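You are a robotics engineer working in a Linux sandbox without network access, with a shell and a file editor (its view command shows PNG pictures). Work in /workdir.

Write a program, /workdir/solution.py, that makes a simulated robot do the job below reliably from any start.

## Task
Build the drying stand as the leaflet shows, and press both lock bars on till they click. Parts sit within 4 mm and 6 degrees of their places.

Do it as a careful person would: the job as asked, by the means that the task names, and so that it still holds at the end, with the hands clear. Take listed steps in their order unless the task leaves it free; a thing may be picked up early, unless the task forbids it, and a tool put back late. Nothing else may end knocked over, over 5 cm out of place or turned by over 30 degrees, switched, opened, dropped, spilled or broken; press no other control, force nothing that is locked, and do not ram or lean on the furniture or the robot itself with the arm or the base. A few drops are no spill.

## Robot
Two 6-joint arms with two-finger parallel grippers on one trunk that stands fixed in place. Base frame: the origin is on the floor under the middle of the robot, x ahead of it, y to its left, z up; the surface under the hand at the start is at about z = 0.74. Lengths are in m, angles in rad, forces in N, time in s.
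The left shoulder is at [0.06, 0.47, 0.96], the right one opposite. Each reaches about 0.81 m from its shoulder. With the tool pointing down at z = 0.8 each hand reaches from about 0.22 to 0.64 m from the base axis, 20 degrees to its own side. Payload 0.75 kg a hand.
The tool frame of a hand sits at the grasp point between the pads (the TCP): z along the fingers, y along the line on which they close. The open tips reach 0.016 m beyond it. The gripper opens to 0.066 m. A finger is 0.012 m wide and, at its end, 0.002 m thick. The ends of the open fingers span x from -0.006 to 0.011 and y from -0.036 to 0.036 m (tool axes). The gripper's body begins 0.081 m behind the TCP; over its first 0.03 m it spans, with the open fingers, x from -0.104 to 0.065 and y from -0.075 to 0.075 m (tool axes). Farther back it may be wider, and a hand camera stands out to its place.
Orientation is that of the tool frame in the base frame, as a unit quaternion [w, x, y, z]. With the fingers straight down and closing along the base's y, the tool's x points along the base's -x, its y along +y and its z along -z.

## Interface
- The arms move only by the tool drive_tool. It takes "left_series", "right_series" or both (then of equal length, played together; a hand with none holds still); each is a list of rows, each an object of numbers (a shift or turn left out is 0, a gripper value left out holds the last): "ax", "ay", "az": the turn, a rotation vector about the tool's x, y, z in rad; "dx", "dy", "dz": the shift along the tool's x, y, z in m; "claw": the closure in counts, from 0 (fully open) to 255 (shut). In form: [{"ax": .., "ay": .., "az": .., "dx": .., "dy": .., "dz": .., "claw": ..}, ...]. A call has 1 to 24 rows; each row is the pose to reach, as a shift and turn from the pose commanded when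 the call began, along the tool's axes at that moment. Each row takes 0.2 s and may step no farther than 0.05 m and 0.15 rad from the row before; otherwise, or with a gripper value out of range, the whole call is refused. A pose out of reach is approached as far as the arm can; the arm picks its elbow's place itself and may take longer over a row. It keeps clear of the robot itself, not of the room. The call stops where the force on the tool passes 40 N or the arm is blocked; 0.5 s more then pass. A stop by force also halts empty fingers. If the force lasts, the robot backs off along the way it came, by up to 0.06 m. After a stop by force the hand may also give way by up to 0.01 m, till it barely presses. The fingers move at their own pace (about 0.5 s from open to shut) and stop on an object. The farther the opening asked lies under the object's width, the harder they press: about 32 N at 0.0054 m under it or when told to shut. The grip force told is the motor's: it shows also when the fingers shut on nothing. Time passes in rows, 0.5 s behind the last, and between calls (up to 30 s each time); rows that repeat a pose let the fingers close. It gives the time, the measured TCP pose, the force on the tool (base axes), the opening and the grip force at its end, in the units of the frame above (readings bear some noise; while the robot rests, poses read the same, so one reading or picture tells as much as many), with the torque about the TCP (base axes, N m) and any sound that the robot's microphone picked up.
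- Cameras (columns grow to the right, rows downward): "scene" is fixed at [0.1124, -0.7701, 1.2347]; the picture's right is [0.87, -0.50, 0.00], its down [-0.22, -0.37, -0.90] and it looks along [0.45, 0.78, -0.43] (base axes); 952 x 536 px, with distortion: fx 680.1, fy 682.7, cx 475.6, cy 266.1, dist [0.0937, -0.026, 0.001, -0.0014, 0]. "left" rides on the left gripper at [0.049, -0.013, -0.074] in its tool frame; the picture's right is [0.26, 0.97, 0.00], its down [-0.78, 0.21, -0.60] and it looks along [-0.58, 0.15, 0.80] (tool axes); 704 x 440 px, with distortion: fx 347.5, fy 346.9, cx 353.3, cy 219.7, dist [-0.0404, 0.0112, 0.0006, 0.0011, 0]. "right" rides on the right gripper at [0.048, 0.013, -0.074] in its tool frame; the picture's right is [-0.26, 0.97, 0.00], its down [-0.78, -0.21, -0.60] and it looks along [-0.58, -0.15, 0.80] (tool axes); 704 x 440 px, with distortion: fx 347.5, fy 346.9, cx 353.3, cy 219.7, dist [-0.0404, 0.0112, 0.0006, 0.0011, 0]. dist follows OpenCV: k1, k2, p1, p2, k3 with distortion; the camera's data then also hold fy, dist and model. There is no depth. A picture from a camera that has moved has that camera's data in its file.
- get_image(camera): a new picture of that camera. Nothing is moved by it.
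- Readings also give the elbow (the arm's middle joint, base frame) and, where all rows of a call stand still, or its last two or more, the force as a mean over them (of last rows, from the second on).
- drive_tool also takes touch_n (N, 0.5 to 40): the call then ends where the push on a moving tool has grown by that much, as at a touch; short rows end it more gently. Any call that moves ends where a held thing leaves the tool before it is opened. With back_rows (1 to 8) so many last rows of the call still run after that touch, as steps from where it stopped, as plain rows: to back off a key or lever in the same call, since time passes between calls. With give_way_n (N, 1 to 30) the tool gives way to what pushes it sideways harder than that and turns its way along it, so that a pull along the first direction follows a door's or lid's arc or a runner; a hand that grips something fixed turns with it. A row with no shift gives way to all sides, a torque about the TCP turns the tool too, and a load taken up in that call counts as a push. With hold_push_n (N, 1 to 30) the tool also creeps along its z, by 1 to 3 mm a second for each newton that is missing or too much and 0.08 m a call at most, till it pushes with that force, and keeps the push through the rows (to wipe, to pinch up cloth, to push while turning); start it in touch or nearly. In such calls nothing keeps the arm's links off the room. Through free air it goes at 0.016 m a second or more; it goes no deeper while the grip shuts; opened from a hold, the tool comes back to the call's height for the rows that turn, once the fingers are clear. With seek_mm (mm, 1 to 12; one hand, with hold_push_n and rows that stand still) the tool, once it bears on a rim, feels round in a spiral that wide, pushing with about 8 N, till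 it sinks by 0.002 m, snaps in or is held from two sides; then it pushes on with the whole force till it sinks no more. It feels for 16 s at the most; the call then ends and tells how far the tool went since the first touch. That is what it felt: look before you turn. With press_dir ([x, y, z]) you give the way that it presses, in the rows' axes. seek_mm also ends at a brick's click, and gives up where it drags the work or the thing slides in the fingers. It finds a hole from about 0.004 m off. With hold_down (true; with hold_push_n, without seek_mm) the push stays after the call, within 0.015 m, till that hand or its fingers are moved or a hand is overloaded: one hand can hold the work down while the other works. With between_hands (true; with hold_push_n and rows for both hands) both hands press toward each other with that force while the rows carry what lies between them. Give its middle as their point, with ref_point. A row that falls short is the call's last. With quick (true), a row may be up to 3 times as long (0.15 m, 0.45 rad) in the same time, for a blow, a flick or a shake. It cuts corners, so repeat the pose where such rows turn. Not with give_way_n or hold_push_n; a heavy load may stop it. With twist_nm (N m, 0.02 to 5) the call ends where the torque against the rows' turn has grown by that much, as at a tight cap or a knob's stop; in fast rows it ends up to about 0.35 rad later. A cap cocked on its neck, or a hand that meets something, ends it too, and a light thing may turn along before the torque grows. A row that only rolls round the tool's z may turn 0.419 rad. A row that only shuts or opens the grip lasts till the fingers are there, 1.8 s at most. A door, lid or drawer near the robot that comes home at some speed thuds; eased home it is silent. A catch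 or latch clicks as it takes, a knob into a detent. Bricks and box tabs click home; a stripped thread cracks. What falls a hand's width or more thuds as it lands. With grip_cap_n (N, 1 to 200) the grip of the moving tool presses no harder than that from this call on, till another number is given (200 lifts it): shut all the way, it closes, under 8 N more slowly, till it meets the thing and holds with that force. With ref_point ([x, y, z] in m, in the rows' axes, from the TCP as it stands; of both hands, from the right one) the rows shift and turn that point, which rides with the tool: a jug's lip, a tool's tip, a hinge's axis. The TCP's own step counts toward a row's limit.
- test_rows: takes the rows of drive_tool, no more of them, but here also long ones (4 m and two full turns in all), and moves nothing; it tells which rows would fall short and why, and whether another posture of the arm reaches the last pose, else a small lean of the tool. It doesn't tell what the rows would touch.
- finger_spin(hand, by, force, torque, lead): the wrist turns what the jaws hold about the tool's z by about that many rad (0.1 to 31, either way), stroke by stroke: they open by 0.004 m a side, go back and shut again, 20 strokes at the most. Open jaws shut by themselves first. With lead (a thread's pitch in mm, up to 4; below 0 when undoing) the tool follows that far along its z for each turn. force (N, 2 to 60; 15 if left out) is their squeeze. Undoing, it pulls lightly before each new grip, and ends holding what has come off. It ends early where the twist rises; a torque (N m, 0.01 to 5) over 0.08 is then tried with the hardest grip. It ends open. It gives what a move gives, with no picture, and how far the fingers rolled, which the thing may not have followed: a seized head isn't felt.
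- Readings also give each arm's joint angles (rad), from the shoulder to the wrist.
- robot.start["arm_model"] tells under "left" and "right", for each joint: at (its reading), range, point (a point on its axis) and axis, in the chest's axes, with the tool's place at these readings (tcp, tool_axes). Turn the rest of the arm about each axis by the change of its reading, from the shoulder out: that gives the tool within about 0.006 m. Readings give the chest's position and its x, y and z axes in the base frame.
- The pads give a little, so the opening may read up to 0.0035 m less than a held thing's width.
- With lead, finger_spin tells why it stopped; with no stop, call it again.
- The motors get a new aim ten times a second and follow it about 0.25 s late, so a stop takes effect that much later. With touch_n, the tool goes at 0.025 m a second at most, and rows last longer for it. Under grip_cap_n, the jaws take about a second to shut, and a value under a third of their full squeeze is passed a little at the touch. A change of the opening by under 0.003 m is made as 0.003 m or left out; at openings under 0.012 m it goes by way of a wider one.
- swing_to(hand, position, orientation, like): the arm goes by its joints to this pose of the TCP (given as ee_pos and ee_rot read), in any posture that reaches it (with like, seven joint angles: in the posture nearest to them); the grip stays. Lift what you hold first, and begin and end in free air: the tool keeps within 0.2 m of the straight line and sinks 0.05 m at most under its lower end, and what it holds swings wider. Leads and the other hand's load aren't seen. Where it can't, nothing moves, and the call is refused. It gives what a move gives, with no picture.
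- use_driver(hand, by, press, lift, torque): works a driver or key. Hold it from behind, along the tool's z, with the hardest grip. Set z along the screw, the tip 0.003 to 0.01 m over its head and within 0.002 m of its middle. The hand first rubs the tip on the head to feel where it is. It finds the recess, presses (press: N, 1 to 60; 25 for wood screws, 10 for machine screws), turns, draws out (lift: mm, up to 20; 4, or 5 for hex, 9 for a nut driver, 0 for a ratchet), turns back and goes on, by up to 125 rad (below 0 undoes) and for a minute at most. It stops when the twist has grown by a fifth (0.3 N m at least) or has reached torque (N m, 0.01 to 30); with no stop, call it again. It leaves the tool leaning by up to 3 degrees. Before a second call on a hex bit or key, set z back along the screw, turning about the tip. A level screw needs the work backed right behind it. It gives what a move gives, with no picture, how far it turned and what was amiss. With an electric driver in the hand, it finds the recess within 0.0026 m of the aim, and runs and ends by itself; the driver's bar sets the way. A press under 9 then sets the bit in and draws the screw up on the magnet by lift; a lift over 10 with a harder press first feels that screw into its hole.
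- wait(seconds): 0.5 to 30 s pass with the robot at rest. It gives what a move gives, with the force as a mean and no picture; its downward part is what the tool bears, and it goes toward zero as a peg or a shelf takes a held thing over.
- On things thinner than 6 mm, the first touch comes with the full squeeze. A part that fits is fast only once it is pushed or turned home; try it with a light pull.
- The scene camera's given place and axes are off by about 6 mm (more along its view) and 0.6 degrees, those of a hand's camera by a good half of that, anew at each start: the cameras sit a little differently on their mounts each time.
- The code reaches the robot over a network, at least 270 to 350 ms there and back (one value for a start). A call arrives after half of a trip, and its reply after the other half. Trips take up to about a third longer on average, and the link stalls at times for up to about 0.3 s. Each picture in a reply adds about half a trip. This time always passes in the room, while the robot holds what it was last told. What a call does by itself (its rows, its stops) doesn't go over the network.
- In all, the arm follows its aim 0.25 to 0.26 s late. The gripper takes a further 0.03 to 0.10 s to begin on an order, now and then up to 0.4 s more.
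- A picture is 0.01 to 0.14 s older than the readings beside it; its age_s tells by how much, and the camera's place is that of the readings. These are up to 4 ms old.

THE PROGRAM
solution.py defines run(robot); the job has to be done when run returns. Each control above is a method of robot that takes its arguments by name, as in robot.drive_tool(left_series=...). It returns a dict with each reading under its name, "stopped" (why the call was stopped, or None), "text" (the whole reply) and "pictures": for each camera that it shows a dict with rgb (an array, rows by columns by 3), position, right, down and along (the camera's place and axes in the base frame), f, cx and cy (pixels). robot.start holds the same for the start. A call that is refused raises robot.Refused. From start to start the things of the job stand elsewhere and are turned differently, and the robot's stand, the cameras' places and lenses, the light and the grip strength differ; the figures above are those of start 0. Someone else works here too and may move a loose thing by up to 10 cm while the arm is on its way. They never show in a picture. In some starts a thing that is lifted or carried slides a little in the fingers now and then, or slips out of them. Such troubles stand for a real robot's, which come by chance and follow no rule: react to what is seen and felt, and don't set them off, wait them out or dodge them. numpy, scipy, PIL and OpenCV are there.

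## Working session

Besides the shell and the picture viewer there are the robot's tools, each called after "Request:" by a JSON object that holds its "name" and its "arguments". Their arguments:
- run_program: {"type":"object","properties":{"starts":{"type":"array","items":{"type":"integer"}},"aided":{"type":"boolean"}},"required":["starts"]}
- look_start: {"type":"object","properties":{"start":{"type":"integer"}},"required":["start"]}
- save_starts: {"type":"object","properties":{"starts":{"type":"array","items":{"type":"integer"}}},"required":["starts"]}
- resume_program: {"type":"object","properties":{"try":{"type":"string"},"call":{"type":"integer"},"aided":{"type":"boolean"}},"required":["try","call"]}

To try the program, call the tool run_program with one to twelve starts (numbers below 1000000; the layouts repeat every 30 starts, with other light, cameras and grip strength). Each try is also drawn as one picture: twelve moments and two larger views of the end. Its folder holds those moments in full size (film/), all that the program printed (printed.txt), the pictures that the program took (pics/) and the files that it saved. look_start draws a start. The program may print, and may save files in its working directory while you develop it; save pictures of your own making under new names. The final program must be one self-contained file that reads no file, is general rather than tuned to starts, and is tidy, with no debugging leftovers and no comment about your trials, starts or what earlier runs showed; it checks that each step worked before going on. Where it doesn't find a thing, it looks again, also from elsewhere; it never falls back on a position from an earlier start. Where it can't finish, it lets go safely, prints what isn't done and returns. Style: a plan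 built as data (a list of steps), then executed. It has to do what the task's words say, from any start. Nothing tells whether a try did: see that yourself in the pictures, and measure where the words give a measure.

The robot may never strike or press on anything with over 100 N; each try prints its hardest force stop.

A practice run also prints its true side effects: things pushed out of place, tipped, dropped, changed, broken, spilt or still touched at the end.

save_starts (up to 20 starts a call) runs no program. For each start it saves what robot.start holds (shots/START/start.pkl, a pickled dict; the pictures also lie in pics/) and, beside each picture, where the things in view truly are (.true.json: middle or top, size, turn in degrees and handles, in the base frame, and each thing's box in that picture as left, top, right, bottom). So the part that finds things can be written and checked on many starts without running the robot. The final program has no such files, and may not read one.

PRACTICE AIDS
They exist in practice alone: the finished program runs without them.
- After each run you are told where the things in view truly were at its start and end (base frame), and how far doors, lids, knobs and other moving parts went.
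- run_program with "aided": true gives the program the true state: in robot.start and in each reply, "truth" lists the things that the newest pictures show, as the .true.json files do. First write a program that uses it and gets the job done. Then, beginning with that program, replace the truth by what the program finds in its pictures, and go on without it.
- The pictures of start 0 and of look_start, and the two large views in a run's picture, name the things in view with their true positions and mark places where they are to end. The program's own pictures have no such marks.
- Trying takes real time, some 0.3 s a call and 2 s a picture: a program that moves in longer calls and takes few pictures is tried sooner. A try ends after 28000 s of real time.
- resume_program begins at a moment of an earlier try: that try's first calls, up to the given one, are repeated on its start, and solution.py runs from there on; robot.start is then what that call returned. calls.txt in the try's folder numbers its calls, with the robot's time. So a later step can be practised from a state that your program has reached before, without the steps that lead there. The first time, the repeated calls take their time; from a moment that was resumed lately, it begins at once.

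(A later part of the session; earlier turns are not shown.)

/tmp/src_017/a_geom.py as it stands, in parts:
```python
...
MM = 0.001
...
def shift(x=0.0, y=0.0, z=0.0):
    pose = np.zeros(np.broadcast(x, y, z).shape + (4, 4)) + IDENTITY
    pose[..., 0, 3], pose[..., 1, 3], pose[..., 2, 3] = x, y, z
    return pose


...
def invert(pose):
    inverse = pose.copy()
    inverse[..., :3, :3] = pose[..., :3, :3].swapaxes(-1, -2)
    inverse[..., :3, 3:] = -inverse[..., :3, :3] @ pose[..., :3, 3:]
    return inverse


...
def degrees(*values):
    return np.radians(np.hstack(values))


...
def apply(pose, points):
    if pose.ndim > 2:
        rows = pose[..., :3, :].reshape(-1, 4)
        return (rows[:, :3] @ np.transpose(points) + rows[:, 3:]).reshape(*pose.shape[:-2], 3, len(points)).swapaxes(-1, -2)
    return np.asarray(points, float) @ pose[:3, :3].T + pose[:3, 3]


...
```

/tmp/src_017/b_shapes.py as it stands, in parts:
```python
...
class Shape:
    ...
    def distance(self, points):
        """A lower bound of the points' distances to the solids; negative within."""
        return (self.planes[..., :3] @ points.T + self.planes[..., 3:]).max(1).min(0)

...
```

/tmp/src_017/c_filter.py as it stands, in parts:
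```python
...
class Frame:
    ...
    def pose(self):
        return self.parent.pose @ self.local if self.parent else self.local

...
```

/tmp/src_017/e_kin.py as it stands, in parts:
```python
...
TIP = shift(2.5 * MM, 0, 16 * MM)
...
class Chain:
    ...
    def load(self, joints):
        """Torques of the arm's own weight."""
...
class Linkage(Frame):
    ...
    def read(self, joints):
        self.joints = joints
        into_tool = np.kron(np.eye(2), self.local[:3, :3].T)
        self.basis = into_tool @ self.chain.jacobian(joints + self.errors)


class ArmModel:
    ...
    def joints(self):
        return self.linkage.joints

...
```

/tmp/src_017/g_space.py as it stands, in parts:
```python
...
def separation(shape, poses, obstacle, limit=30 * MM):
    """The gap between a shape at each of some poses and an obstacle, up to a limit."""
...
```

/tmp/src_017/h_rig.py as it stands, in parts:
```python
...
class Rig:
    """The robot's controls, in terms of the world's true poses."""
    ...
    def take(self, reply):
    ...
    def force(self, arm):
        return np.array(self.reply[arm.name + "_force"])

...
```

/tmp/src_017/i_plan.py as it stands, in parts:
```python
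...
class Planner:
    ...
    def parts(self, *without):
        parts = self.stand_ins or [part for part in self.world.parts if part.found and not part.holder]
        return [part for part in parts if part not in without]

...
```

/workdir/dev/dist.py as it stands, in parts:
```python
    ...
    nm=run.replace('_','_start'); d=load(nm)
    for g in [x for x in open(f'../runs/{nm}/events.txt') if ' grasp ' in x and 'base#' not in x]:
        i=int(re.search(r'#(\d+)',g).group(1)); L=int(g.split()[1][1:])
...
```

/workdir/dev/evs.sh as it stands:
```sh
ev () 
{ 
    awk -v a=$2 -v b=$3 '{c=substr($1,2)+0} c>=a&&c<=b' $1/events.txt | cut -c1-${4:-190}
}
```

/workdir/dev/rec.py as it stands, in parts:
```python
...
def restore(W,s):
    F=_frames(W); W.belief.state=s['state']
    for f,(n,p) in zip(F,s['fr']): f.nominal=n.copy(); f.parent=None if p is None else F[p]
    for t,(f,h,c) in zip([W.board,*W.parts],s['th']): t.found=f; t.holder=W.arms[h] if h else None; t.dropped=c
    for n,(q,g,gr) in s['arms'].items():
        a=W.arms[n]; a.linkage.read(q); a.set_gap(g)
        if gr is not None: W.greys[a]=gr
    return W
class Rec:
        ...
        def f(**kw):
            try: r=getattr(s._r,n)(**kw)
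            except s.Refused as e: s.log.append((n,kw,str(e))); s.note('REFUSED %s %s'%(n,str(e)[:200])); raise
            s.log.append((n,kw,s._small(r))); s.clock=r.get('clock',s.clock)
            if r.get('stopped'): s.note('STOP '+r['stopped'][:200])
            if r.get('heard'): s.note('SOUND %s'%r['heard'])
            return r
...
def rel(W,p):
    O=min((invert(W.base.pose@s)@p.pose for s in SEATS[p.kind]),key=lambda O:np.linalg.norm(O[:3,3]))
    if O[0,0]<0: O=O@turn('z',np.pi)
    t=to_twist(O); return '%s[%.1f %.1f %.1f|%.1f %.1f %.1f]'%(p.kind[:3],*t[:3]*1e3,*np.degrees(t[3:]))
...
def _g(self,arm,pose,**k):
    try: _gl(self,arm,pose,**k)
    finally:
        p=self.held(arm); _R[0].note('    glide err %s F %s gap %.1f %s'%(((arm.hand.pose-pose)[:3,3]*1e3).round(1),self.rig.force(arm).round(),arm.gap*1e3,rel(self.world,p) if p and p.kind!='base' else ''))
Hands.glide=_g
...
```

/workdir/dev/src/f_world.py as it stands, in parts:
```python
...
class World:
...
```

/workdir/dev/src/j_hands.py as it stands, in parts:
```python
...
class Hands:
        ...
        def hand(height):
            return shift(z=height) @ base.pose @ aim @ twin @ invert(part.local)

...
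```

```bash
cd /workdir/dev && cat v.py | head -60; cat > rl.py <<'E'
"rl.py RUN..: axial offsets of seated rails per look"
from v import *
for run in sys.argv[1:]:
    nm=run.replace('_','_start'); d=load(nm); ev=open(f'../runs/{nm}/events.txt').read().split('\n')
    last=None
    for L,l in enumerate(d['looks']):
        W=restore(World(),l['after'])
        r=[(i,(invert(W.base.pose)@p.pose)[:3,3]*1e3,p.holder) for i,p in enumerate(W.parts) if p.kind=='rail' and (p.parent is W.base or p.holder)]
        if r: print(run,'L%d c%d'%(L,l['call']),l['arms'],' '.join('%d:x%.1f(y%.0f)%s'%(i,v[0],v[1],'H' if h else '') for i,v,h in r))
E
python rl.py 018_142 018_144
```

```text
"v.py RUN look-indices... [r = recompute absorb, d = also detect]"
from lib import *
_s=open('/workdir/dev/rec.py').read(); exec(_s[:_s.index('class Rec')]); exec(_s[_s.index('def rel('):_s.index('_look=Hands')])
def at(d,k,when='before'):
    L=d['looks'][k]; W=restore(World(),L[when]); P=[]; tp=[]
    for i,n in enumerate(L['arms']):
        r=d['log'][L['call']+i][2]; a=W.arms[n]
        if when=='before': a.hand.loosen(spread(0.1,0.06))
        P.append(W.develop(a,r['pictures'][n])); tp+=r.get('truth',[])
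    return W,P,tp
def over(W,P,scale=1):
    S=W.sight(P,W.known())
    for x in S: x.match(1.2)
    return [drawS(p,S,scale) for p in P]
if __name__=='__main__':
    ims=[]; A=sys.argv[1:]
    for a in A:
        if '_' in a: d=load(a.replace('_','_start'))
        if not a.isdigit(): continue
        W,P,tp=at(d,int(a),'before' if 'r' in A or 'd' in A else 'after')
        if 'r' in A or 'd' in A: W.absorb(P)
        if 'd' in A: W.detect(P[0])
        ims+=[bright(p.rgb,g=0.8) for p in P] if 'raw' in A else over(W,P)
    mont(ims,'m0.png',3 if len(ims)>4 else 2,0.85 if len(ims)>4 else 1)
018_142 L32 c149 ['left', 'right'] 6:x3.0(y-50)H
018_142 L33 c152 ['left', 'right'] 6:x0.6(y-47)H
018_142 L34 c159 ['left', 'right'] 6:x2.3(y-47)H
018_142 L35 c162 ['left', 'right'] 6:x2.6(y-45)H
018_142 L36 c167 ['left', 'right'] 6:x1.3(y-47)H
018_142 L37 c173 ['left', 'right'] 6:x1.3(y-48)
018_142 L38 c179 ['left'] 6:x1.3(y-48)
018_142 L39 c181 ['left'] 6:x1.2(y-48)
018_142 L40 c191 ['left'] 6:x1.0(y-48)
018_142 L41 c194 ['left'] 6:x1.0(y-48)
018_142 L42 c196 ['left'] 6:x1.1(y-48)
018_142 L43 c206 ['left', 'right'] 6:x1.1(y-48) 7:x-0.3(y-18)H
018_142 L44 c209 ['left', 'right'] 6:x1.2(y-48) 7:x-0.6(y-16)H
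018_142 L45 c216 ['left', 'right'] 6:x1.3(y-48) 7:x-0.7(y-16)H
018_142 L46 c222 ['left', 'right'] 6:x1.4(y-48) 7:x-0.8(y-16)
018_142 L47 c227 ['left'] 6:x1.3(y-48) 7:x-0.8(y-16)
018_142 L48 c229 ['left'] 6:x1.4(y-48) 7:x-0.8(y-16)
018_142 L49 c239 ['left', 'right'] 6:x1.3(y-48) 7:x-0.3(y-16) 8:x0.3(y15)H
018_142 L50 c242 ['left', 'right'] 6:x1.3(y-48) 7:x-0.1(y-16) 8:x0.1(y16)H
018_142 L51 c246 ['left', 'right'] 6:x1.3(y-48) 7:x-0.0(y-16) 8:x-0.1(y16)H
018_142 L52 c252 ['left', 'right'] 6:x1.3(y-48) 7:x-0.1(y-16) 8:x-1.0(y15)
018_142 L53 c257 ['left'] 6:x1.3(y-48) 7:x-0.1(y-16) 8:x-1.0(y15)
018_142 L54 c259 ['left'] 6:x1.3(y-48) 7:x-0.0(y-16) 8:x-1.0(y15)
018_142 L55 c269 ['left', 'right'] 6:x1.3(y-48) 7:x-0.1(y-16) 8:x-0.9(y15) 9:x1.0(y48)H
018_142 L56 c272 ['left', 'right'] 6:x1.3(y-48) 7:x-0.1(y-16) 8:x-0.8(y15) 9:x-1.1(y49)H
018_142 L57 c276 ['left', 'right'] 6:x1.3(y-48) 7:x-0.0(y-16) 8:x-0.8(y15) 9:x0.1(y48)H
018_142 L58 c282 ['left', 'right'] 6:x1.3(y-48) 7:x-0.1(y-16) 8:x-0.9(y15) 9:x3.2(y48)
018_142 L59 c289 ['left'] 6:x1.2(y-48) 7:x-0.1(y-16) 8:x-0.9(y15) 9:x3.4(y48)
018_142 L60 c291 ['left'] 6:x1.2(y-48) 7:x-0.1(y-16) 8:x-0.9(y15) 9:x3.4(y48)
018_142 L61 c299 ['left', 'right'] 6:x1.2(y-48) 7:x-0.1(y-16) 8:x-0.9(y15) 9:x3.4(y48)
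018_142 L62 c302 ['left', 'right'] 6:x1.2(y-48) 7:x-0.1(y-16) 8:x-0.9(y15) 9:x3.4(y48)
018_142 L63 c309 ['left', 'right'] 6:x1.2(y-48) 7:x-0.1(y-16) 8:x-0.8(y15) 9:x3.3(y48)
018_142 L64 c316 ['left', 'right'] 6:x1.1(y-48) 7:x-0.1(y-16) 8:x-0.8(y15) 9:x3.3(y48)
018_142 L65 c321 ['left'] 6:x0.7(y-48) 7:x-0.5(y-17) 8:x-1.1(y15) 9:x3.3(y48)
018_142 L66 c324 ['right'] 6:x1.0(y-49) 7:x-0.3(y-17) 8:x-1.0(y15) 9:x3.5(y48)
018_144 L50 c207 ['left', 'right'] 8:x-1.1(y-49)H
018_144 L51 c210 ['left', 'right'] 8:x0.3(y-48)H
018_144 L52 c216 ['left', 'right'] 8:x-0.3(y-48)H
018_144 L53 c222 ['left', 'right'] 8:x-0.1(y-48)
018_144 L54 c226 ['left'] 8:x-0.1(y-48)
018_144 L55 c228 ['left'] 8:x-0.1(y-48)
018_144 L56 c237 ['left', 'right'] 8:x0.1(y-48) 9:x0.8(y-13)H
018_144 L57 c240 ['left', 'right'] 8:x0.2(y-48) 9:x1.0(y-15)H
018_144 L58 c246 ['left', 'right'] 8:x0.2(y-48) 9:x0.1(y-16)H
018_144 L59 c252 ['left', 'right'] 8:x0.2(y-48) 9:x-0.2(y-17)
018_144 L60 c255 ['left'] 8:x0.2(y-48) 9:x-0.2(y-17)
018_144 L61 c257 ['left'] 8:x0.2(y-48) 9:x-0.2(y-17)
018_144 L62 c266 ['left', 'right'] 7:x2.4(y17)H 8:x0.3(y-48) 9:x0.1(y-17)
018_144 L63 c269 ['left', 'right'] 7:x1.3(y16)H 8:x0.3(y-48) 9:x0.2(y-17)
018_144 L64 c275 ['left', 'right'] 7:x0.5(y16)H 8:x0.4(y-48) 9:x0.2(y-17)
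018_144 L65 c281 ['left', 'right'] 7:x-0.1(y16) 8:x0.4(y-48) 9:x0.2(y-17)
018_144 L66 c286 ['left'] 7:x-0.1(y16) 8:x0.4(y-48) 9:x0.2(y-17)
018_144 L67 c288 ['left'] 7:x-0.2(y16) 8:x0.4(y-48) 9:x0.2(y-17)
018_144 L68 c298 ['left', 'right'] 6:x-0.6(y47)H 7:x-0.1(y16) 8:x0.4(y-48) 9:x0.2(y-17)
018_144 L69 c301 ['left', 'right'] 6:x-0.2(y47)H 7:x-0.1(y16) 8:x0.4(y-49) 9:x0.2(y-17)
018_144 L70 c305 ['left', 'right'] 6:x-0.4(y48)H 7:x-0.2(y16) 8:x0.4(y-48) 9:x0.2(y-17)
018_144 L71 c311 ['left', 'right'] 6:x3.1(y48) 7:x-0.1(y16) 8:x0.4(y-49) 9:x0.2(y-17)
018_144 L72 c315 ['right'] 6:x3.0(y48) 7:x-0.2(y16) 8:x0.4(y-49) 9:x0.2(y-17)
018_144 L73 c317 ['right'] 6:x3.0(y48) 7:x-0.2(y16) 8:x0.4(y-49) 9:x0.2(y-17)
018_144 L74 c326 ['right', 'left'] 6:x2.9(y48) 7:x-0.2(y16) 8:x0.4(y-49) 9:x0.3(y-17)
018_144 L75 c329 ['right', 'left'] 6:x2.9(y48) 7:x0.1(y16) 8:x0.4(y-49) 9:x0.3(y-17)
018_144 L76 c336 ['right', 'left'] 6:x2.9(y47) 7:x0.1(y15) 8:x0.4(y-48) 9:x0.3(y-17)
018_144 L77 c343 ['right', 'left'] 6:x2.9(y47) 7:x0.1(y15) 8:x0.4(y-49) 9:x0.3(y-17)
018_144 L78 c348 ['left'] 6:x2.9(y47) 7:x0.1(y15) 8:x0.4(y-49) 9:x0.3(y-17)
018_144 L79 c350 ['left'] 6:x2.9(y47) 7:x0.1(y15) 8:x0.4(y-49) 9:x0.3(y-17)
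018_144 L80 c358 ['left', 'right'] 6:x2.9(y47) 7:x-0.1(y15) 8:x0.3(y-48) 9:x0.2(y-17)
018_144 L81 c361 ['left', 'right'] 6:x2.9(y47) 7:x-0.2(y15) 8:x0.2(y-48) 9:x0.1(y-17)
018_144 L82 c367 ['left', 'right'] 6:x2.8(y47) 7:x-0.3(y15) 8:x0.2(y-48) 9:x0.0(y-17)
018_144 L83 c377 ['left', 'right'] 6:x3.1(y47) 7:x-0.3(y15) 8:x0.2(y-49) 9:x0.0(y-17)
018_144 L84 c381 ['left'] 6:x3.4(y47) 7:x-0.3(y15) 8:x-0.3(y-48) 9:x-0.1(y-18)
018_144 L85 c383 ['left'] 6:x3.5(y47) 7:x-0.1(y15) 8:x-0.2(y-48) 9:x0.1(y-18)
```

```bash
cd /workdir/dev && . ./evs.sh; ev ../runs/018_start142 273 284 170; ev ../runs/018_start144 283 313 170; cat > rl2.py <<'E'
"axial jump of rails at release, all runs"
from v import *
import glob,re
for nm in sorted(glob.glob('../runs/01[58]_*')):
    nm=nm.split('/')[-1]; d=load(nm); ev=open(f'../runs/{nm}/events.txt').read().split('\n')
    prev={}; out=[]
    for L,l in enumerate(d['looks']):
        th=l['after']['th']; 
        if not any(t[1] for t in th[7:]) and not prev: continue
        W=restore(World(),l['after'])
        for i,p in enumerate(W.parts):
            if p.kind!='rail': continue
            v=(invert(W.base.pose)@p.pose)[:3,3]*1e3
            if p.holder:
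                H=invert(W.base.pose)@p.holder.hand.pose; prev[i]=(v,H)
            elif i in prev:
                v0,H=prev.pop(i)
                if p.parent is W.base: out.append('%4.1f>%4.1f(z%.0f at%3.0f l%3.0f r%3.0f)'%(v0[0],v[0],v0[2]-155,(H@TIP)[0,3]*1e3,np.degrees(np.arcsin(H[0,2])),np.degrees(np.arcsin(H[1,2]))))
    print(nm[9:],' '.join(out),flush=True)
E
python rl2.py
```

```text
c273 L56 t588   look l+r 0.6s rai9:0.74/195 rai[-1.1 1.0 20.1|10.0 0.0 -0.1]
c274 L57 t591     glide err [ 0.2 -0.2 -2. ] F [ 7. -6. -0.] gap 8.5 rai[-0.2 -0.3 14.5|10.0 -0.0 -0.1]
c275 L57 t592     glide err [-0.5  0.2 -1.1] F [ 7. -8.  0.] gap 8.5 rai[0.2 0.5 6.9|10.0 -0.0 -0.2]
c277 L57 t592   look l+r 0.5s rai9:0.79/182 rai[0.1 0.0 6.6|10.2 -0.2 -0.1]
c278 L58 t596     glide err [-1.4 -0.4 -1. ] F [ 5. -4.  8.] gap 8.5 rai[-0.4 1.5 -1.0|10.0 0.0 -0.2]
c278 L58 t596 open_fingers left 0.02
c280 L58 t598 back_off left
c281 L58 t601     glide err [-0.5  1.2 -0.9] F [ 0.  1. -2.] gap 19.5 
c283 L58 t601   look l+r 0.7s  
c283 L59 t601 grasp left bar#4 cost 0.9 lean -38 roll 0
c286 L66 t632   look l 0.2s  
c287 L67 t636     glide err [-0.1  1.3  0.9] F [ 3. -3. -2.] gap 19.6 
c288 L67 t636   look l 0.4s  
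c289 L68 t639     glide err [-0.   0.   0.6] F [-2.  3. -1.] gap 19.6 
c290 L68 t640     glide err [-1.4 -0.1 -0.2] F [-3.  2. -1.] gap 13.6 
c292 L68 t644     glide err [ 0.4 -0.7  2.4] F [ 1. -1. -2.] gap 8.4 rai[155.5 30.8 -127.4|0.2 0.1 89.9]
c293 L68 t646     glide err [1.5 0.4 0.6] F [ 3. -3.  0.] gap 8.4 rai[148.4 46.7 -82.9|-0.0 0.5 89.9]
c293 L68 t646 insert left [0.    0.048 0.155]
c296 L68 t659 watch right  
c299 L68 t663   look l+r 0.5s rai6:0.72/180 rai[-0.6 -1.1 42.6|-0.2 -0.1 -0.1]
c300 L69 t666     glide err [ 0.2 -0.3 -0.8] F [-0.  1. -2.] gap 8.6 rai[-0.2 -0.3 21.2|-0.1 -0.1 -0.0]
c302 L69 t666   look l+r 0.6s rai6:0.70/211 rai[-0.2 -0.5 21.6|-0.1 -0.2 0.0]
c303 L70 t669     glide err [-0.5 -0.2 -1.8] F [ 1. -2. -3.] gap 8.6 rai[-0.2 0.5 14.7|0.1 0.1 0.0]
c304 L70 t671     glide err [-0.1  0.5 -0.5] F [-1.  1. -4.] gap 8.6 rai[0.6 0.1 7.5|-0.1 -0.1 -0.1]
c306 L70 t671   look l+r 0.6s rai6:0.76/197 rai[-0.4 0.2 7.1|-0.0 0.1 -0.1]
c307 L71 t674     glide err [-1.   1.7 -1.2] F [-6.  4.  4.] gap 8.6 rai[1.7 1.2 -1.2|0.4 0.1 -0.3]
c307 L71 t674 open_fingers left 0.02
c309 L71 t677 back_off left
c310 L71 t680     glide err [ 0.7  1.  -0.6] F [ 6. -4.  2.] gap 19.6 
c312 L71 t680   look l+r 0.5s  
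c312 L72 t680 grasp right bar#4 cost 1.6 lean -28 roll -0
100  0.8> 0.5(z6 at 39 l-35 r 26)  1.1>-2.7(z7 at 68 l-35 r 18) -0.4>-0.5(z7 at 41 l-36 r 18) -0.4>-0.6(z6 at 39 l-35 r  8)
101  0.7>-0.7(z7 at -2 l-20 r-30)  0.1>-0.4(z9 at -2 l-19 r-19)  1.1> 0.6(z7 at  1 l-20 r-18)  0.9> 0.4(z7 at  1 l-20 r -9)
102 -0.4>-0.3(z8 at-40 l 19 r-11)  0.4>-0.4(z8 at 40 l-20 r-40)  0.8>-0.0(z4 at -0 l-35 r-33)  0.1>-0.6(z8 at  1 l-35 r-24)
103  1.1> 0.4(z6 at  1 l 21 r-19)  0.3>-0.7(z7 at  1 l 20 r -9) -0.5> 0.5(z7 at  0 l 20 r -9) -0.8>-0.5(z8 at  0 l  0 r-10)
104  0.1> 0.3(z7 at-40 l 34 r -8)  0.8>-0.5(z10 at 43 l-34 r-16) -0.8>-0.7(z9 at 40 l-20 r-30)  0.7> 0.2(z7 at  1 l-34 r-16)
107  1.5>-1.3(z9 at 39 l-20 r-30) -0.0>-0.2(z7 at -1 l-34 r-16)  0.1>-0.5(z7 at -2 l-34 r -8) -1.3>-0.1(z8 at -3 l-20 r-19)
108 -0.4>-0.3(z8 at-40 l 20 r-11) -0.2>-0.3(z7 at-40 l 20 r-11)  1.4> 1.1(z6 at 41 l-20 r-29)  0.9>-2.4(z7 at -0 l-20 r-31)
110  0.2>-0.8(z7 at 39 l-21 r-30)  0.2>-1.7(z6 at 40 l-19 r-20)  0.4>-0.5(z7 at 40 l-23 r-18) -0.4>-1.0(z7 at -2 l-20 r-19)
115  0.3>-0.7(z7 at  0 l 36 r -8) -0.8>-0.3(z9 at-67 l 36 r -0) -0.5> 2.2(z9 at -0 l 20 r -9) -0.6> 0.1(z8 at -0 l 20 r -9)
119 -0.5>-0.5(z8 at-40 l 20 r -0) -1.6>-0.3(z4 at -2 l 35 r-27) -0.5>-1.5(z6 at -1 l 34 r-16) -1.6>-1.0(z6 at -3 l 35 r-16)
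90  0.4>-1.3(z8 at-38 l 20 r-11)  1.0> 0.9(z8 at 40 l-20 r-41) -0.8>-1.3(z8 at -2 l-35 r-33) -0.2>-0.3(z8 at -1 l-37 r-23)
96 
120  0.3> 0.8(z7 at-38 l 20 r-11)  1.2> 1.0(z6 at 42 l-20 r-40)  1.4> 0.1(z7 at  0 l-34 r-34)  0.6> 0.8(z5 at  1 l-35 r-24)
121  0.3> 0.2(z7 at -0 l-20 r 30)  0.6> 1.0(z6 at  0 l-20 r 19) -0.1> 0.0(z8 at  0 l-20 r  9) -0.0>-0.1(z8 at -1 l-20 r  9)
123  0.0>-1.6(z7 at 38 l-21 r-29)  1.0>-1.2(z7 at -1 l-20 r-30)  1.0>-0.2(z6 at 41 l-20 r-19) -0.5>-0.7(z7 at -1 l-19 r-19)
125  0.7>-0.3(z8 at-40 l 35 r-26)  0.4>-0.4(z6 at -0 l 36 r-27) -1.0> 0.1(z7 at -1 l 35 r-18)  0.1>-1.4(z9 at -0 l 35 r -8)
126 -0.7> 0.3(z6 at -2 l 20 r-18)  0.9>-0.8(z7 at  1 l 20 r -9)  0.2> 0.6(z8 at  1 l 20 r-10)  0.9>-0.0(z8 at  2 l 20 r -0)
132 -0.3>-0.2(z7 at-41 l 20 r-11)  0.5> 0.9(z4 at-65 l 20 r-11)  1.1>-0.3(z7 at  0 l-20 r-41) -0.1>-1.5(z4 at  2 l-36 r-24)
136  0.1> 0.6(z7 at-38 l 20 r-22) -0.4> 0.8(z8 at 41 l-37 r-24)  0.1> 1.0(z7 at 41 l-35 r-16)  1.4>-0.1(z5 at 42 l-22 r-27)
139  1.0>-1.3(z7 at 39 l-19 r-30)  0.2> 0.7(z9 at  0 l-35 r-16)  1.5> 1.5(z8 at  0 l-35 r -8) -0.2>-3.6(z5 at -1 l-20 r-19) -0.5>-0.1(z7 at -0 l 35 r  0)
142  1.3> 1.3(z8 at 40 l-34 r-24) -0.7>-0.8(z7 at -1 l-35 r-24) -0.1>-1.0(z6 at -0 l-35 r-16)  0.1> 3.2(z7 at  0 l-34 r -8)
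144 -0.3>-0.1(z8 at -2 l-35 r -8)  0.1>-0.2(z8 at  0 l-35 r -8)  0.5>-0.1(z8 at -0 l-21 r -9) -0.4> 3.1(z7 at  3 l-20 r -9)
146 -0.8>-0.9(z8 at -3 l 20 r  0) -0.4> 1.0(z8 at -0 l 20 r-30) -0.7> 0.8(z7 at -1 l 20 r-19)  0.7> 1.3(z8 at  2 l 20 r -9)
147 -0.1>-1.6(z8 at-39 l 28 r-11)  0.9> 3.3(z7 at  2 l-35 r-25) -0.5>-1.4(z7 at  0 l 35 r  0)  0.1> 3.9(z8 at -0 l-35 r-16)  0.0> 0.9(z6 at -1 l 21 r -9)  3.4> 3.9(z2 at 43 l-21 r-18) -0.7> 0.4(z6 at  1 l 19 r  0)
```

```bash
cd /workdir/dev && cat > rl3.py <<'E'
"rl3.py RUN:look ... : held part offset per call after that look"
from v import *
for a in sys.argv[1:]:
    run,L=a.split(':'); L=int(L); d=load(run.replace('_','_start')); l=d['looks'][L]
    W=restore(World(),l['after']); p=[p for p in W.parts if p.holder][0]; arm=p.holder
    class R: start=d['log'][l['call']][2]
    rig=Rig(R,W); print(run,L)
    for c in range(l['call']+1,d['looks'][L+1]['call']):
        n,kw,r=d['log'][c]; rig.take(r)
        print('  c%d %s rows %d'%(c,n,len(kw.get(arm.name+'_series',[]))),rel(W,p),'gap %.1f'%(arm.gap*1e3),'F',(invert(W.base.pose)[:3,:3]@rig.force(arm)).round(),'t %.1f'%r['clock'])
    W2=restore(World(),d['looks'][L+1]['after']); print('  ->',rel(W2,W2.parts[W.parts.index(p)]))
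E
for s in 018_start139 018_start147 015_start100 015_start108 015_start115; do echo $s; grep -B2 "open_fingers .* 0.02$" ../runs/$s/events.txt | grep look | cut -d' ' -f2 | tr '\n' ' '; echo; done; python rl3.py 018_142:57 018_144:70
```

```text
018_start139
L35 L41 L47 L53 L61 
018_start147
L41 L48 L56 L62 L70 L76 L84 
015_start100
L44 L50 L56 L62 
015_start108
L34 L40 L46 L52 
015_start115
L41 L54 L60 L66 Traceback (most recent call last):
  File "/workdir/dev/rl3.py", line 7, in <module>
    rig=Rig(R,W); print(run,L)
  File "/workdir/dev/src/h_rig.py", line 29, in __init__
    self.take(robot.start)
    ~~~~~~~~~^^^^^^^^^^^^^
  File "/workdir/dev/src/h_rig.py", line 35, in take
    joints = np.delete(np.array(reply[name + "_joint angles"], float), 2)
                                ~~~~~^^^^^^^^^^^^^^^^^^^^^^^^
KeyError: 'left_joint angles'
```

```bash
cd /workdir/dev && sed -i "s/class R: start=d\['log'\]\[l\['call'\]\]\[2\]/class R: start=d['log'][0][2]/; s/n,kw,r=d\['log'\]\[c\]; rig.take(r)/n,kw,r=d['log'][c]\n        if n=='get_image': continue\n        rig.take(r)/" rl3.py && python rl3.py 018_142:57 018_144:70 018_139:53 018_147:48 018_147:62 015_100:50 015_108:52 015_115:60 018_121:50 2>&1 | grep -v Error | head -70; grep -B2 "open_fingers .* 0.02$" ../runs/018_start121/events.txt | grep look | cut -d' ' -f2 | tr '\n' ' '
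```

```text
018_142 57
  c278 drive_tool rows 4 rai[-0.4 1.5 -0.7|10.0 0.0 -0.2] gap 8.5 F [-4. -5.  8.] t 595.5
  c279 drive_tool rows 3 rai[-0.6 2.0 -0.5|9.9 0.0 -0.2] gap 8.5 F [-11. -12.   2.] t 596.9
  c280 drive_tool rows 2 rai[-0.7 2.8 -3.3|9.9 0.2 -0.4] gap 19.5 F [-9. -9.  0.] t 598.3
  c281 drive_tool rows 9 rai[40.5 13.0 52.3|9.7 0.1 -0.3] gap 19.5 F [ 1. -0. -2.] t 601.0
  -> rai[3.2 0.2 -0.2|-0.1 0.2 0.1]
018_144 70
  c307 drive_tool rows 4 rai[1.5 1.1 -1.3|0.4 0.0 -0.2] gap 8.6 F [4. 6. 4.] t 674.1
  c308 drive_tool rows 3 rai[1.4 1.3 -1.1|0.4 0.0 -0.2] gap 8.6 F [ 1.  1. -2.] t 675.5
  c309 drive_tool rows 2 rai[1.7 1.3 -0.7|0.4 0.0 -0.2] gap 19.6 F [ 0.  1. -2.] t 676.9
  c310 drive_tool rows 9 rai[27.2 11.3 63.4|0.3 -0.1 -0.0] gap 19.6 F [-4. -6.  2.] t 679.6
  -> rai[3.1 -0.2 -0.3|0.4 0.3 -0.2]
018_139 53
  c262 drive_tool rows 4 rai[-0.9 0.8 -0.3|-19.9 0.0 -0.0] gap 8.6 F [-7. -4.  9.] t 563.6
  c263 drive_tool rows 3 rai[-2.8 -0.9 5.2|-20.2 0.4 0.1] gap 8.6 F [-4. -3.  2.] t 565.1
  c264 drive_tool rows 2 rai[-2.9 -0.7 5.1|-20.2 0.4 0.1] gap 19.6 F [-2. -1.  1.] t 567.2
  c265 drive_tool rows 9 rai[22.7 23.2 67.1|-20.2 0.3 0.1] gap 19.6 F [ 1.  1. -2.] t 569.9
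  -> rai[-3.6 -0.3 0.3|-0.2 -0.1 0.1]
018_147 48
  c220 drive_tool rows 4 rai[2.3 -0.2 -0.5|-31.9 0.1 0.3] gap 8.7 F [12.  8.  7.] t 489.1
  c221 drive_tool rows 3 rai[2.2 -0.1 -0.4|-32.0 -0.0 0.2] gap 8.7 F [ 0.  1. -0.] t 490.6
  c222 drive_tool rows 2 rai[2.2 -0.1 -0.3|-32.0 -0.0 0.2] gap 19.7 F [ 1.  1. -1.] t 492.0
  c223 drive_tool rows 10 rai[43.8 -0.2 43.4|-32.2 -0.3 0.0] gap 19.7 F [-1. -1. -2.] t 495.0
  -> rai[3.3 -0.3 -0.0|-0.0 0.0 0.1]
018_147 62
  c291 drive_tool rows 5 rai[2.8 0.2 -1.0|-20.3 0.1 0.3] gap 8.7 F [11.  8.  6.] t 634.9
  c292 drive_tool rows 3 rai[2.4 -0.1 -1.0|-20.7 0.3 0.2] gap 8.7 F [-16. -10.   3.] t 636.3
  c293 drive_tool rows 2 rai[3.4 1.0 -3.2|-20.5 0.1 0.1] gap 19.7 F [-11.  -9.   1.] t 637.8
  c294 drive_tool rows 9 rai[45.8 -9.4 47.7|-20.5 0.1 0.1] gap 19.7 F [ 4.  3. -2.] t 640.5
  -> rai[3.9 0.1 -0.6|-0.5 -0.0 -0.0]
015_100 50
  c240 drive_tool rows 4 rai[-1.4 -0.7 4.9|32.2 0.7 -0.2] gap 8.6 F [ 4. -3.  8.] t 547.2
  c241 drive_tool rows 3 rai[-1.8 -0.7 5.9|32.1 0.8 -0.3] gap 8.6 F [-5.  3.  0.] t 548.7
  c242 drive_tool rows 2 rai[-2.1 -0.5 6.3|32.1 1.0 -0.3] gap 19.5 F [-2.  2.  1.] t 551.0
  c243 drive_tool rows 9 rai[39.8 8.7 58.7|32.0 1.3 -0.2] gap 19.5 F [-0. -0. -1.] t 553.6
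  -> rai[-2.7 -0.2 -0.4|0.2 -0.2 0.1]
015_108 52
  c249 drive_tool rows 4 rai[-2.8 1.4 -1.0|-32.2 0.4 -0.2] gap 8.7 F [-1.  1.  7.] t 535.5
  c250 drive_tool rows 3 rai[-2.4 0.8 0.5|-32.3 0.4 -0.1] gap 8.7 F [ 3.  2. -0.] t 536.9
  c251 drive_tool rows 2 rai[-2.4 0.8 1.0|-32.3 0.3 -0.1] gap 19.6 F [ 7.  7. -2.] t 538.4
  c252 drive_tool rows 10 rai[22.6 36.3 54.5|-32.2 0.3 -0.1] gap 19.6 F [ 1.  2. -1.] t 541.3
  -> rai[-2.4 0.2 0.3|-0.2 -0.2 0.2]
015_115 60
  c281 drive_tool rows 5 rai[0.5 -0.3 -1.0|-10.1 -0.1 -0.2] gap 8.6 F [ 1. -3.  7.] t 690.1
  c282 drive_tool rows 3 rai[0.6 -0.4 -0.6|-10.1 -0.2 -0.1] gap 8.6 F [-3.  2. -1.] t 691.5
  c283 drive_tool rows 2 rai[0.6 -0.5 -0.6|-10.1 -0.2 -0.2] gap 19.8 F [-2.  2. -3.] t 692.8
  c284 drive_tool rows 10 rai[-25.4 10.9 64.5|-10.1 -0.0 -0.3] gap 19.8 F [-4.  5. -3.] t 695.7
  -> rai[2.2 -0.4 -0.4|-0.1 0.1 -0.1]
018_121 50
  c239 drive_tool rows 4 rai[0.5 -0.3 14.5|19.8 0.1 -0.0] gap 8.6 F [-2.  9. -0.] t 557.9
  c240 drive_tool rows 4 rai[0.3 0.3 6.2|19.8 0.1 -0.2] gap 8.6 F [-2.  9. -1.] t 559.6
  -> rai[0.6 0.3 6.3|19.9 0.0 -0.1]
L45 L51 L57 L63 
```

```bash
cd /workdir/dev && . ./evs.sh; ev ../runs/018_start126 285 335 190; python - <<'E'
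from v import *
d=load('018_start126')
n,kw,r=d['log'][311]; print(r['text'][:900]); 
for x in kw['right_series']: print({k:round(v,4) for k,v in x.items()})
E
```

```text
c289 L60 t638 watch left  
c292 L60 t643   look r+l 2.0s upr3:0.50/208 bar4:0.80/191 bar[-0.7 -1.3 36.9|0.0 -0.6 -0.2]
c293 L61 t648     glide err [-1.2  0.1 -2. ] F [-6. -6. -4.] gap 14.8 bar[-1.3 -0.1 13.1|-0.3 0.2 0.1]
c295 L61 t648   look r+l 1.2s upr3:0.49/216 bar4:0.79/190 bar[-1.3 -0.3 13.0|-0.4 0.1 0.0]
c296 L62 t652     glide err [-0.7  0.4 -3.9] F [13. 12.  1.] gap 14.8 bar[-0.7 0.3 5.7|-0.1 0.0 0.1]
c297 L62 t653     glide err [-0.3  0.1 -0.3] F [10. 10.  2.] gap 14.8 bar[-0.2 0.1 9.2|0.2 -0.2 0.1]
c298 L62 t655     glide err [-0.1 -1.   1.4] F [ 1.  1. -1.] gap 14.8 bar[0.1 -1.0 2.4|-0.0 -0.1 0.2]
c300 L62 t655   look r+l 1.4s upr3:0.42/151 bar4:0.77/187 bar[-0.4 -1.0 1.9|0.2 0.1 0.2]
c301 L63 t659     glide err [ 0.4 -0.2  0.3] F [-6. -6.  6.] gap 14.8 bar[0.4 -0.1 0.2|0.2 0.0 -0.2]
c301 L63 t659 press right
c302 L63 t660 SOUND snap
c302 L63 t660 open_fingers right 0.026000000000000002
c304 L63 t663 back_off right
c305 L63 t666     glide err [-0.6 -1.6 -0.2] F [10.  9.  4.] gap 25.7 
c307 L63 t666   look r+l 1.6s upr3:0.45/95 
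c307 L64 t666 grasp right bar#5 cost 0.1 lean 0 roll -0
c310 L64 t676   look r 0.3s  
c311 L65 t680 STOP stopped in row 7 (right hand): the force on the tool passed its limit at 41 N (the readings are from after the stop); the commanded pose is now the measured one
c312 L65 t681     glide err [12.5  6.7 38.4] F [-4. -4.  2.] gap 25.7 
c312 L65 t681 TROUBLE the right arm was stopped in row 7 (right hand): the force on the tool passed its limit at 41 N (the readings are from after the stop); the commanded pose is now the me
c312 L65 t681 back_off right
c313 L65 t684     glide err [-0.7  0.6  0.6] F [ 0.  0. -1.] gap 25.7 
c313 L65 t684 grasp right bar#5 cost 0.2 lean -0 roll 0
c318 L65 t698   look r 0.3s  
c319 L66 t701     glide err [0.2 0.5 0.8] F [ 0.  0. -1.] gap 25.7 
c320 L66 t701   look r 0.2s  
c321 L67 t704     glide err [-0.2 -1.2  0.4] F [-1. -2. -1.] gap 25.7 
c322 L67 t706     glide err [0.  0.5 0.6] F [-1. -1. -0.] gap 19.9 
c324 L67 t709     glide err [-0.3  0.1 -0.5] F [ 2.  3. -2.] gap 14.8 bar[80.6 -127.5 -150.3|0.2 0.0 -85.7]
c325 L67 t711     glide err [-0.4 -0.4 -0.6] F [ 0.  1. -2.] gap 14.8 bar[80.5 -128.0 -100.4|0.1 -0.1 -85.7]
c325 L67 t711 insert right [-0.1    0.     0.164]
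c327 L67 t719 watch left  
c330 L67 t724   look r+l 1.4s upr3:0.54/85 bar5:0.81/184 bar[-1.5 -2.0 38.4|-0.6 0.4 0.2]
c331 L68 t728     glide err [ 0.  -1.  -0.2] F [ 1.  0. -1.] gap 14.8 bar[0.1 -1.0 14.8|-0.2 -0.0 -0.2]
c333 L68 t728   look r+l 1.1s bar5:0.79/184 bar[0.2 -1.3 14.7|-0.3 -0.1 -0.2]
c334 L69 t732     glide err [ 0.   0.3 -2.2] F [ 3.  6. -1.] gap 14.8 bar[-0.0 0.3 7.3|-0.1 0.1 0.1]
c335 L69 t734     glide err [-0.3  0.3 -0.4] F [1. 0. 0.] gap 14.8 bar[-0.3 0.2 0.6|-0.0 0.1 0.2]
clock: 679.9
left_ee_pos: [0.2836, 0.0026, 1.0011]
left_ee_rot: [0.222, 0.283, 0.933, -0.036]
left_force: [0.1, 0.0, -0.4]
left_wrist_torque: [-0.02, -0.03, -0.02]
left_finger_gap: 0.0659
left_finger_force: 0.0
left_joint angles: [1.244, 0.339, 0.0, 1.374, -0.351, 1.124, 0.759]
left_elbow: [0.1099, 0.322, 1.2229]
right_ee_pos: [0.3316, -0.1445, 0.8271]
right_ee_rot: [0.021, 0.012, 0.999, 0.046]
right_force: [-1.5, -2.5, 3.5]
right_wrist_torque: [1.06, -0.51, 0.2]
right_finger_gap: 0.0257
right_finger_force: 0.0
right_joint angles: [0.862, 0.396, 0.0, 1.852, 0.04, 0.798, 0.859]
right_elbow: [0.1711, -0.34, 1.2141]
right joints allow a turn about the tool's z of: [2.094, -3.84]
chest position: [-0.0004, -0.0, 0.9601]
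chest axes: [[1.0, 0.0, 0.0002], [0.0, 1.0, 0.0001], [-0.0002, -0.0001, 1.0]]
stops so far: 1, the hardest at 41 N
stopped in row 7 (right hand): the force on the tool passed 
{'dx': 0.0022, 'dy': -0.0041, 'dz': 0.0149, 'ax': 0.0139, 'ay': 0.0113, 'az': 0.0001, 'claw': 155}
{'dx': 0.002, 'dy': -0.0047, 'dz': 0.0229, 'ax': 0.0139, 'ay': 0.0108, 'az': -0.0004, 'claw': 155}
{'dx': 0.0017, 'dy': -0.0052, 'dz': 0.0309, 'ax': 0.0139, 'ay': 0.0103, 'az': 0.0003, 'claw': 155}
{'dx': 0.0015, 'dy': -0.0058, 'dz': 0.0389, 'ax': 0.0139, 'ay': 0.0098, 'az': 0.0009, 'claw': 155}
{'dx': 0.0012, 'dy': -0.0063, 'dz': 0.0469, 'ax': 0.0138, 'ay': 0.0093, 'az': 0.0015, 'claw': 155}
{'dx': 0.0011, 'dy': -0.0067, 'dz': 0.055, 'ax': 0.0138, 'ay': 0.0088, 'az': 0.0017, 'claw': 155}
{'dx': 0.0011, 'dy': -0.0067, 'dz': 0.055, 'ax': 0.0138, 'ay': 0.0088, 'az': 0.0017, 'claw': 155}
{'dx': -0.001, 'dy': -0.0023, 'dz': 0.048, 'ax': 0.0001, 'ay': -0.0021, 'az': 0.0014, 'claw': 155}
```

```bash
cd /workdir/dev && python - <<'E'
from v import *
d=load('018_start126')
W=restore(World(),d['looks'][64]['after']); a=W.arms['right']
for t in (0,30,40,48):
    H=a.hand.pose@shift(z=t*MM); print('travel',t)
    for p in W.parts:
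        if p.parent is W.base:
            P=apply(invert(H)@p.pose,p.shape.probes); dd=a.hand.shape.distance(P); i=dd.argmin()
            if dd[i]<0.03: print('  ',p.kind,(P[i]*1e3).round(),'dist %.0f'%(dd[i]*1e3))
    l=W.arms['left']
    for b in l.bodies:
        print('  left',separation(a.hand.shape,H[None],b,0.2)[0].round(3),end='')
    print()
r=d['log'][311][2]; print(r['text'][880:1500]); print(d['log'][309][2]['right_ee_pos'])
print(a.hand.pose.round(3))
E
```

```text
travel 0
   rail [-32.  73. -71.] dist 11
  left 0.2  left 0.118  left 0.045  left 0.093  left 0.051
travel 30
   rail [-32.  71. -98.] dist 9
  left 0.2  left 0.122  left 0.054  left 0.094  left 0.051
travel 40
   rail [ -32.   71. -108.] dist 9
  left 0.2  left 0.123  left 0.063  left 0.1  left 0.051
travel 48
   rail [ -15.   72. -115.] dist 10
  left 0.2  left 0.126  left 0.067  left 0.104  left 0.052
 on the tool passed its limit at 41 N (the readings are from after the stop); the commanded pose is now the measured one
[0.3175, -0.151, 0.8369]
[[-1.     0.01  -0.003  0.316]
 [ 0.01   1.    -0.004 -0.144]
 [ 0.003 -0.004 -1.     0.834]
 [ 0.     0.     0.     1.   ]]
```

```bash
cd /workdir && ls runs/018_start126/film; cat runs/018_start126/calls.txt | sed -n 308,313p | cut -c1-150
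```

```text
00_0s.png
01_30s.png
02_69s.png
03_97s.png
04_127s.png
05_172s.png
06_243s.png
07_306s.png
08_388s.png
09_487s.png
10_676s.png
11_774s.png
308 670.6 s drive_tool
309 676.5 s drive_tool
310 676.9 s get_image
311 679.9 s drive_tool
312 680.9 s swing_to
313 684.0 s drive_tool
```

View /workdir/runs/018_start126/film/10_676s.png

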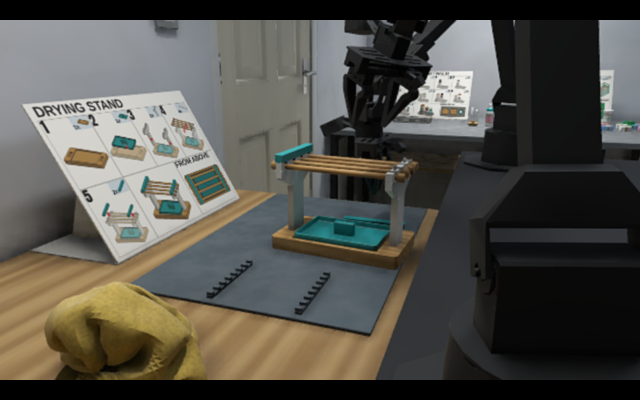

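```bash
cd /workdir/dev && cat > hb.py <<'E'
"closest passes of the hand body"
from v import *
import glob
for nm in sorted(glob.glob('../runs/01[58]_*')):
    nm=nm.split('/')[-1]; d=load(nm); seen=set()
    class R: start=d['log'][0][2]
    for L,l in enumerate(d['looks'][:-1]):
        W=restore(World(),l['after']); js={a:a.joints.copy() for a in W.arms.values()}; rig=Rig(R,W)
        obs=[p for p in W.parts if p.found and not p.holder and p.kind in('upright','rail','bar') and p.parent]
        if not obs: continue
        pts=np.concatenate([apply(p.pose,p.shape.probes) for p in obs])
        for c in range(l['call']+1,d['looks'][L+1]['call']):
            n,kw,r=d['log'][c]
            if n!='drive_tool' or isinstance(r,str): continue
            rig.take(r); a=W.arms['left' if 'left_series' in kw else 'right']
            P=apply(invert(a.hand.pose),pts)*1e3
            m=(np.abs(P[:,1])<80)&(P[:,2]<-78)&(P[:,2]>-200)&(P[:,0]>-60)&(P[:,0]<65)
            if m.any():
                Q=P[m]; q=Q[a.hand.shape.distance(Q*MM).argmin()].round()
                print(nm,'c%d'%c,q,'gap %.0f'%(a.gap*1e3),'F %.0f'%np.linalg.norm(rig.force(a)),flush=True)
E
timeout 550 python hb.py | head -60
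```

```text
015_start100 c137 [ 17.  78. -83.] gap 56 F 4
015_start100 c138 [ 16.  78. -83.] gap 56 F 3
015_start100 c140 [  20.   79. -118.] gap 56 F 10
015_start100 c142 [  24.   77. -121.] gap 56 F 7
015_start100 c143 [  24.   77. -126.] gap 48 F 9
015_start100 c144 [  24.   78. -126.] gap 43 F 4
015_start100 c145 [  28.   77. -115.] gap 43 F 11
015_start100 c146 [ 22.  79. -82.] gap 43 F 2
015_start100 c155 [ -21.   76. -109.] gap 56 F 9
015_start100 c157 [ -30.   78. -131.] gap 56 F 8
015_start100 c159 [ -20.   75. -174.] gap 56 F 3
015_start100 c160 [ -20.   76. -180.] gap 48 F 3
015_start100 c161 [ -20.   75. -180.] gap 48 F 1
015_start100 c162 [ -21.   75. -179.] gap 43 F 4
015_start100 c163 [ -37.   78. -142.] gap 43 F 8
015_start100 c164 [ -27.   75. -118.] gap 43 F 10
015_start100 c190 [-50. -74. -81.] gap 20 F 1
015_start100 c192 [-48. -74. -99.] gap 20 F 5
015_start100 c193 [ -48.  -75. -103.] gap 14 F 2
015_start100 c194 [ -48.  -74. -103.] gap 9 F 3
015_start100 c195 [-41. -74. -92.] gap 9 F 5
015_start100 c305 [  50.  -76. -115.] gap 26 F 2
015_start100 c307 [  42.  -75. -115.] gap 26 F 5
015_start100 c308 [  39.  -75. -114.] gap 20 F 4
015_start100 c309 [  38.  -75. -114.] gap 20 F 2
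015_start100 c310 [  38.  -74. -114.] gap 15 F 4
015_start100 c311 [  37.  -75. -113.] gap 15 F 3
015_start100 c344 [-57. -75. -97.] gap 15 F 3
015_start101 c228 [ 62.  28. -83.] gap 20 F 5
015_start101 c230 [  61.   28. -100.] gap 20 F 7
015_start101 c231 [  62.   29. -105.] gap 14 F 2
015_start101 c232 [  62.   28. -105.] gap 9 F 4
015_start101 c233 [ 57.  30. -91.] gap 9 F 1
015_start102 c341 [ 59. -42. -84.] gap 26 F 1
015_start102 c343 [  60.  -42. -100.] gap 26 F 3
015_start102 c344 [  60.  -41. -106.] gap 20 F 2
015_start102 c345 [  60.  -41. -106.] gap 15 F 1
015_start102 c346 [ 56. -42. -94.] gap 15 F 2
015_start103 c264 [-43. -73. -96.] gap 20 F 7
015_start103 c266 [ -46.  -75. -118.] gap 20 F 5
015_start103 c268 [ -41.  -78. -132.] gap 20 F 6
015_start103 c269 [ -41.  -78. -137.] gap 14 F 2
015_start103 c270 [ -42.  -76. -136.] gap 9 F 1
015_start103 c271 [ -46.  -76. -123.] gap 9 F 5
015_start103 c272 [ -43.  -73. -100.] gap 9 F 6
015_start103 c329 [-59. -72. -82.] gap 20 F 1
015_start103 c330 [-59. -72. -83.] gap 15 F 4
015_start103 c331 [ -52.  -68. -103.] gap 15 F 4
015_start115 c323 [-44.  61. -87.] gap 26 F 4
015_start115 c325 [ -44.   61. -104.] gap 26 F 1
015_start115 c326 [ -45.   61. -108.] gap 20 F 4
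015_start115 c327 [ -45.   60. -108.] gap 15 F 1
015_start115 c328 [-41.  61. -95.] gap 15 F 4
015_start115 c375 [ -53.  -62. -100.] gap 26 F 5
015_start115 c377 [ -53.  -63. -116.] gap 26 F 4
015_start115 c378 [ -54.  -62. -121.] gap 20 F 3
015_start115 c379 [ -55.  -62. -121.] gap 15 F 4
015_start115 c380 [ -52.  -62. -109.] gap 15 F 2
015_start119 c154 [ -45.   57. -119.] gap 56 F 7
015_start119 c156 [ -50.   54. -172.] gap 56 F 9Traceback (most recent call last):
  File "/workdir/dev/hb.py", line 20, in <module>
    print(nm,'c%d'%c,q,'gap %.0f'%(a.gap*1e3),'F %.0f'%np.linalg.norm(rig.force(a)),flush=True)
    ~~~~~^^^^^^^^^^^^^^^^^^^^^^^^^^^^^^^^^^^^^^^^^^^^^^^^^^^^^^^^^^^^^^^^^^^^^^^^^^^^^^^^^^^^^^
BrokenPipeError: [Errno 32] Broken pipe
Exception ignored on flushing sys.stdout:
BrokenPipeError: [Errno 32] Broken pipe
```

```bash
cd /workdir/dev && sed -i 's/m=(np.abs(P\[:,1\])<80).*/m=(np.abs(P[:,1])<74.5)\&(P[:,2]<-80)\&(P[:,2]>-200)\&(P[:,0]>-42)\&(P[:,0]<50)/; s/01\[58\]/01[258]/' hb.py && timeout 570 python hb.py 2>&1 | head -60
```

```text
Traceback (most recent call last):
  File "/workdir/dev/hb.py", line 5, in <module>
    nm=nm.split('/')[-1]; d=load(nm); seen=set()
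                            ~~~~^^^^
  File "/workdir/dev/lib.py", line 49, in load
    d=pickle.load(open(f'/workdir/runs/{run}/log.pkl','rb'))
                  ~~~~^^^^^^^^^^^^^^^^^^^^^^^^^^^^^^^^^^^^^
FileNotFoundError: [Errno 2] No such file or directory: '/workdir/runs/012_start47/log.pkl'
```

```bash
cd /workdir/dev && sed -i 's/01\[258\]/01[58]/' hb.py && timeout 570 python hb.py 2>&1 | head -60
```

```text
015_start100 c195 [-41. -74. -92.] gap 9 F 5
015_start100 c308 [  48.  -74. -132.] gap 20 F 4
015_start100 c309 [  48.  -74. -132.] gap 20 F 2
015_start100 c310 [  38.  -74. -114.] gap 15 F 4
015_start103 c264 [-37. -74. -94.] gap 20 F 7
015_start115 c323 [ -34.   73. -110.] gap 26 F 4
015_start115 c325 [ -34.   73. -127.] gap 26 F 1
015_start115 c326 [ -36.   72. -131.] gap 20 F 4
015_start115 c327 [ -35.   74. -125.] gap 15 F 1
015_start115 c328 [-41.  61. -95.] gap 15 F 4
018_start121 c308 [-38. -72. -81.] gap 26 F 5
018_start121 c310 [-41. -69. -90.] gap 26 F 3
018_start121 c311 [-37. -70. -96.] gap 20 F 4
018_start121 c312 [-37. -69. -95.] gap 16 F 3
018_start121 c313 [-39. -65. -83.] gap 15 F 4
018_start121 c323 [-39. -73. -90.] gap 26 F 3
018_start121 c324 [-40. -71. -95.] gap 20 F 2
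018_start121 c325 [-40. -71. -94.] gap 16 F 2
018_start121 c326 [-41. -66. -81.] gap 15 F 4
018_start121 c374 [ 45.  64. -97.] gap 15 F 9
018_start126 c319 [  36.  -71. -114.] gap 26 F 1
018_start126 c321 [  37.  -74. -128.] gap 26 F 2
018_start126 c322 [  20.  -74. -132.] gap 20 F 1
018_start126 c323 [  20.  -74. -132.] gap 15 F 4
018_start126 c324 [  37.  -73. -119.] gap 15 F 4
018_start146 c287 [ -42.   74. -170.] gap 20 F 1
```

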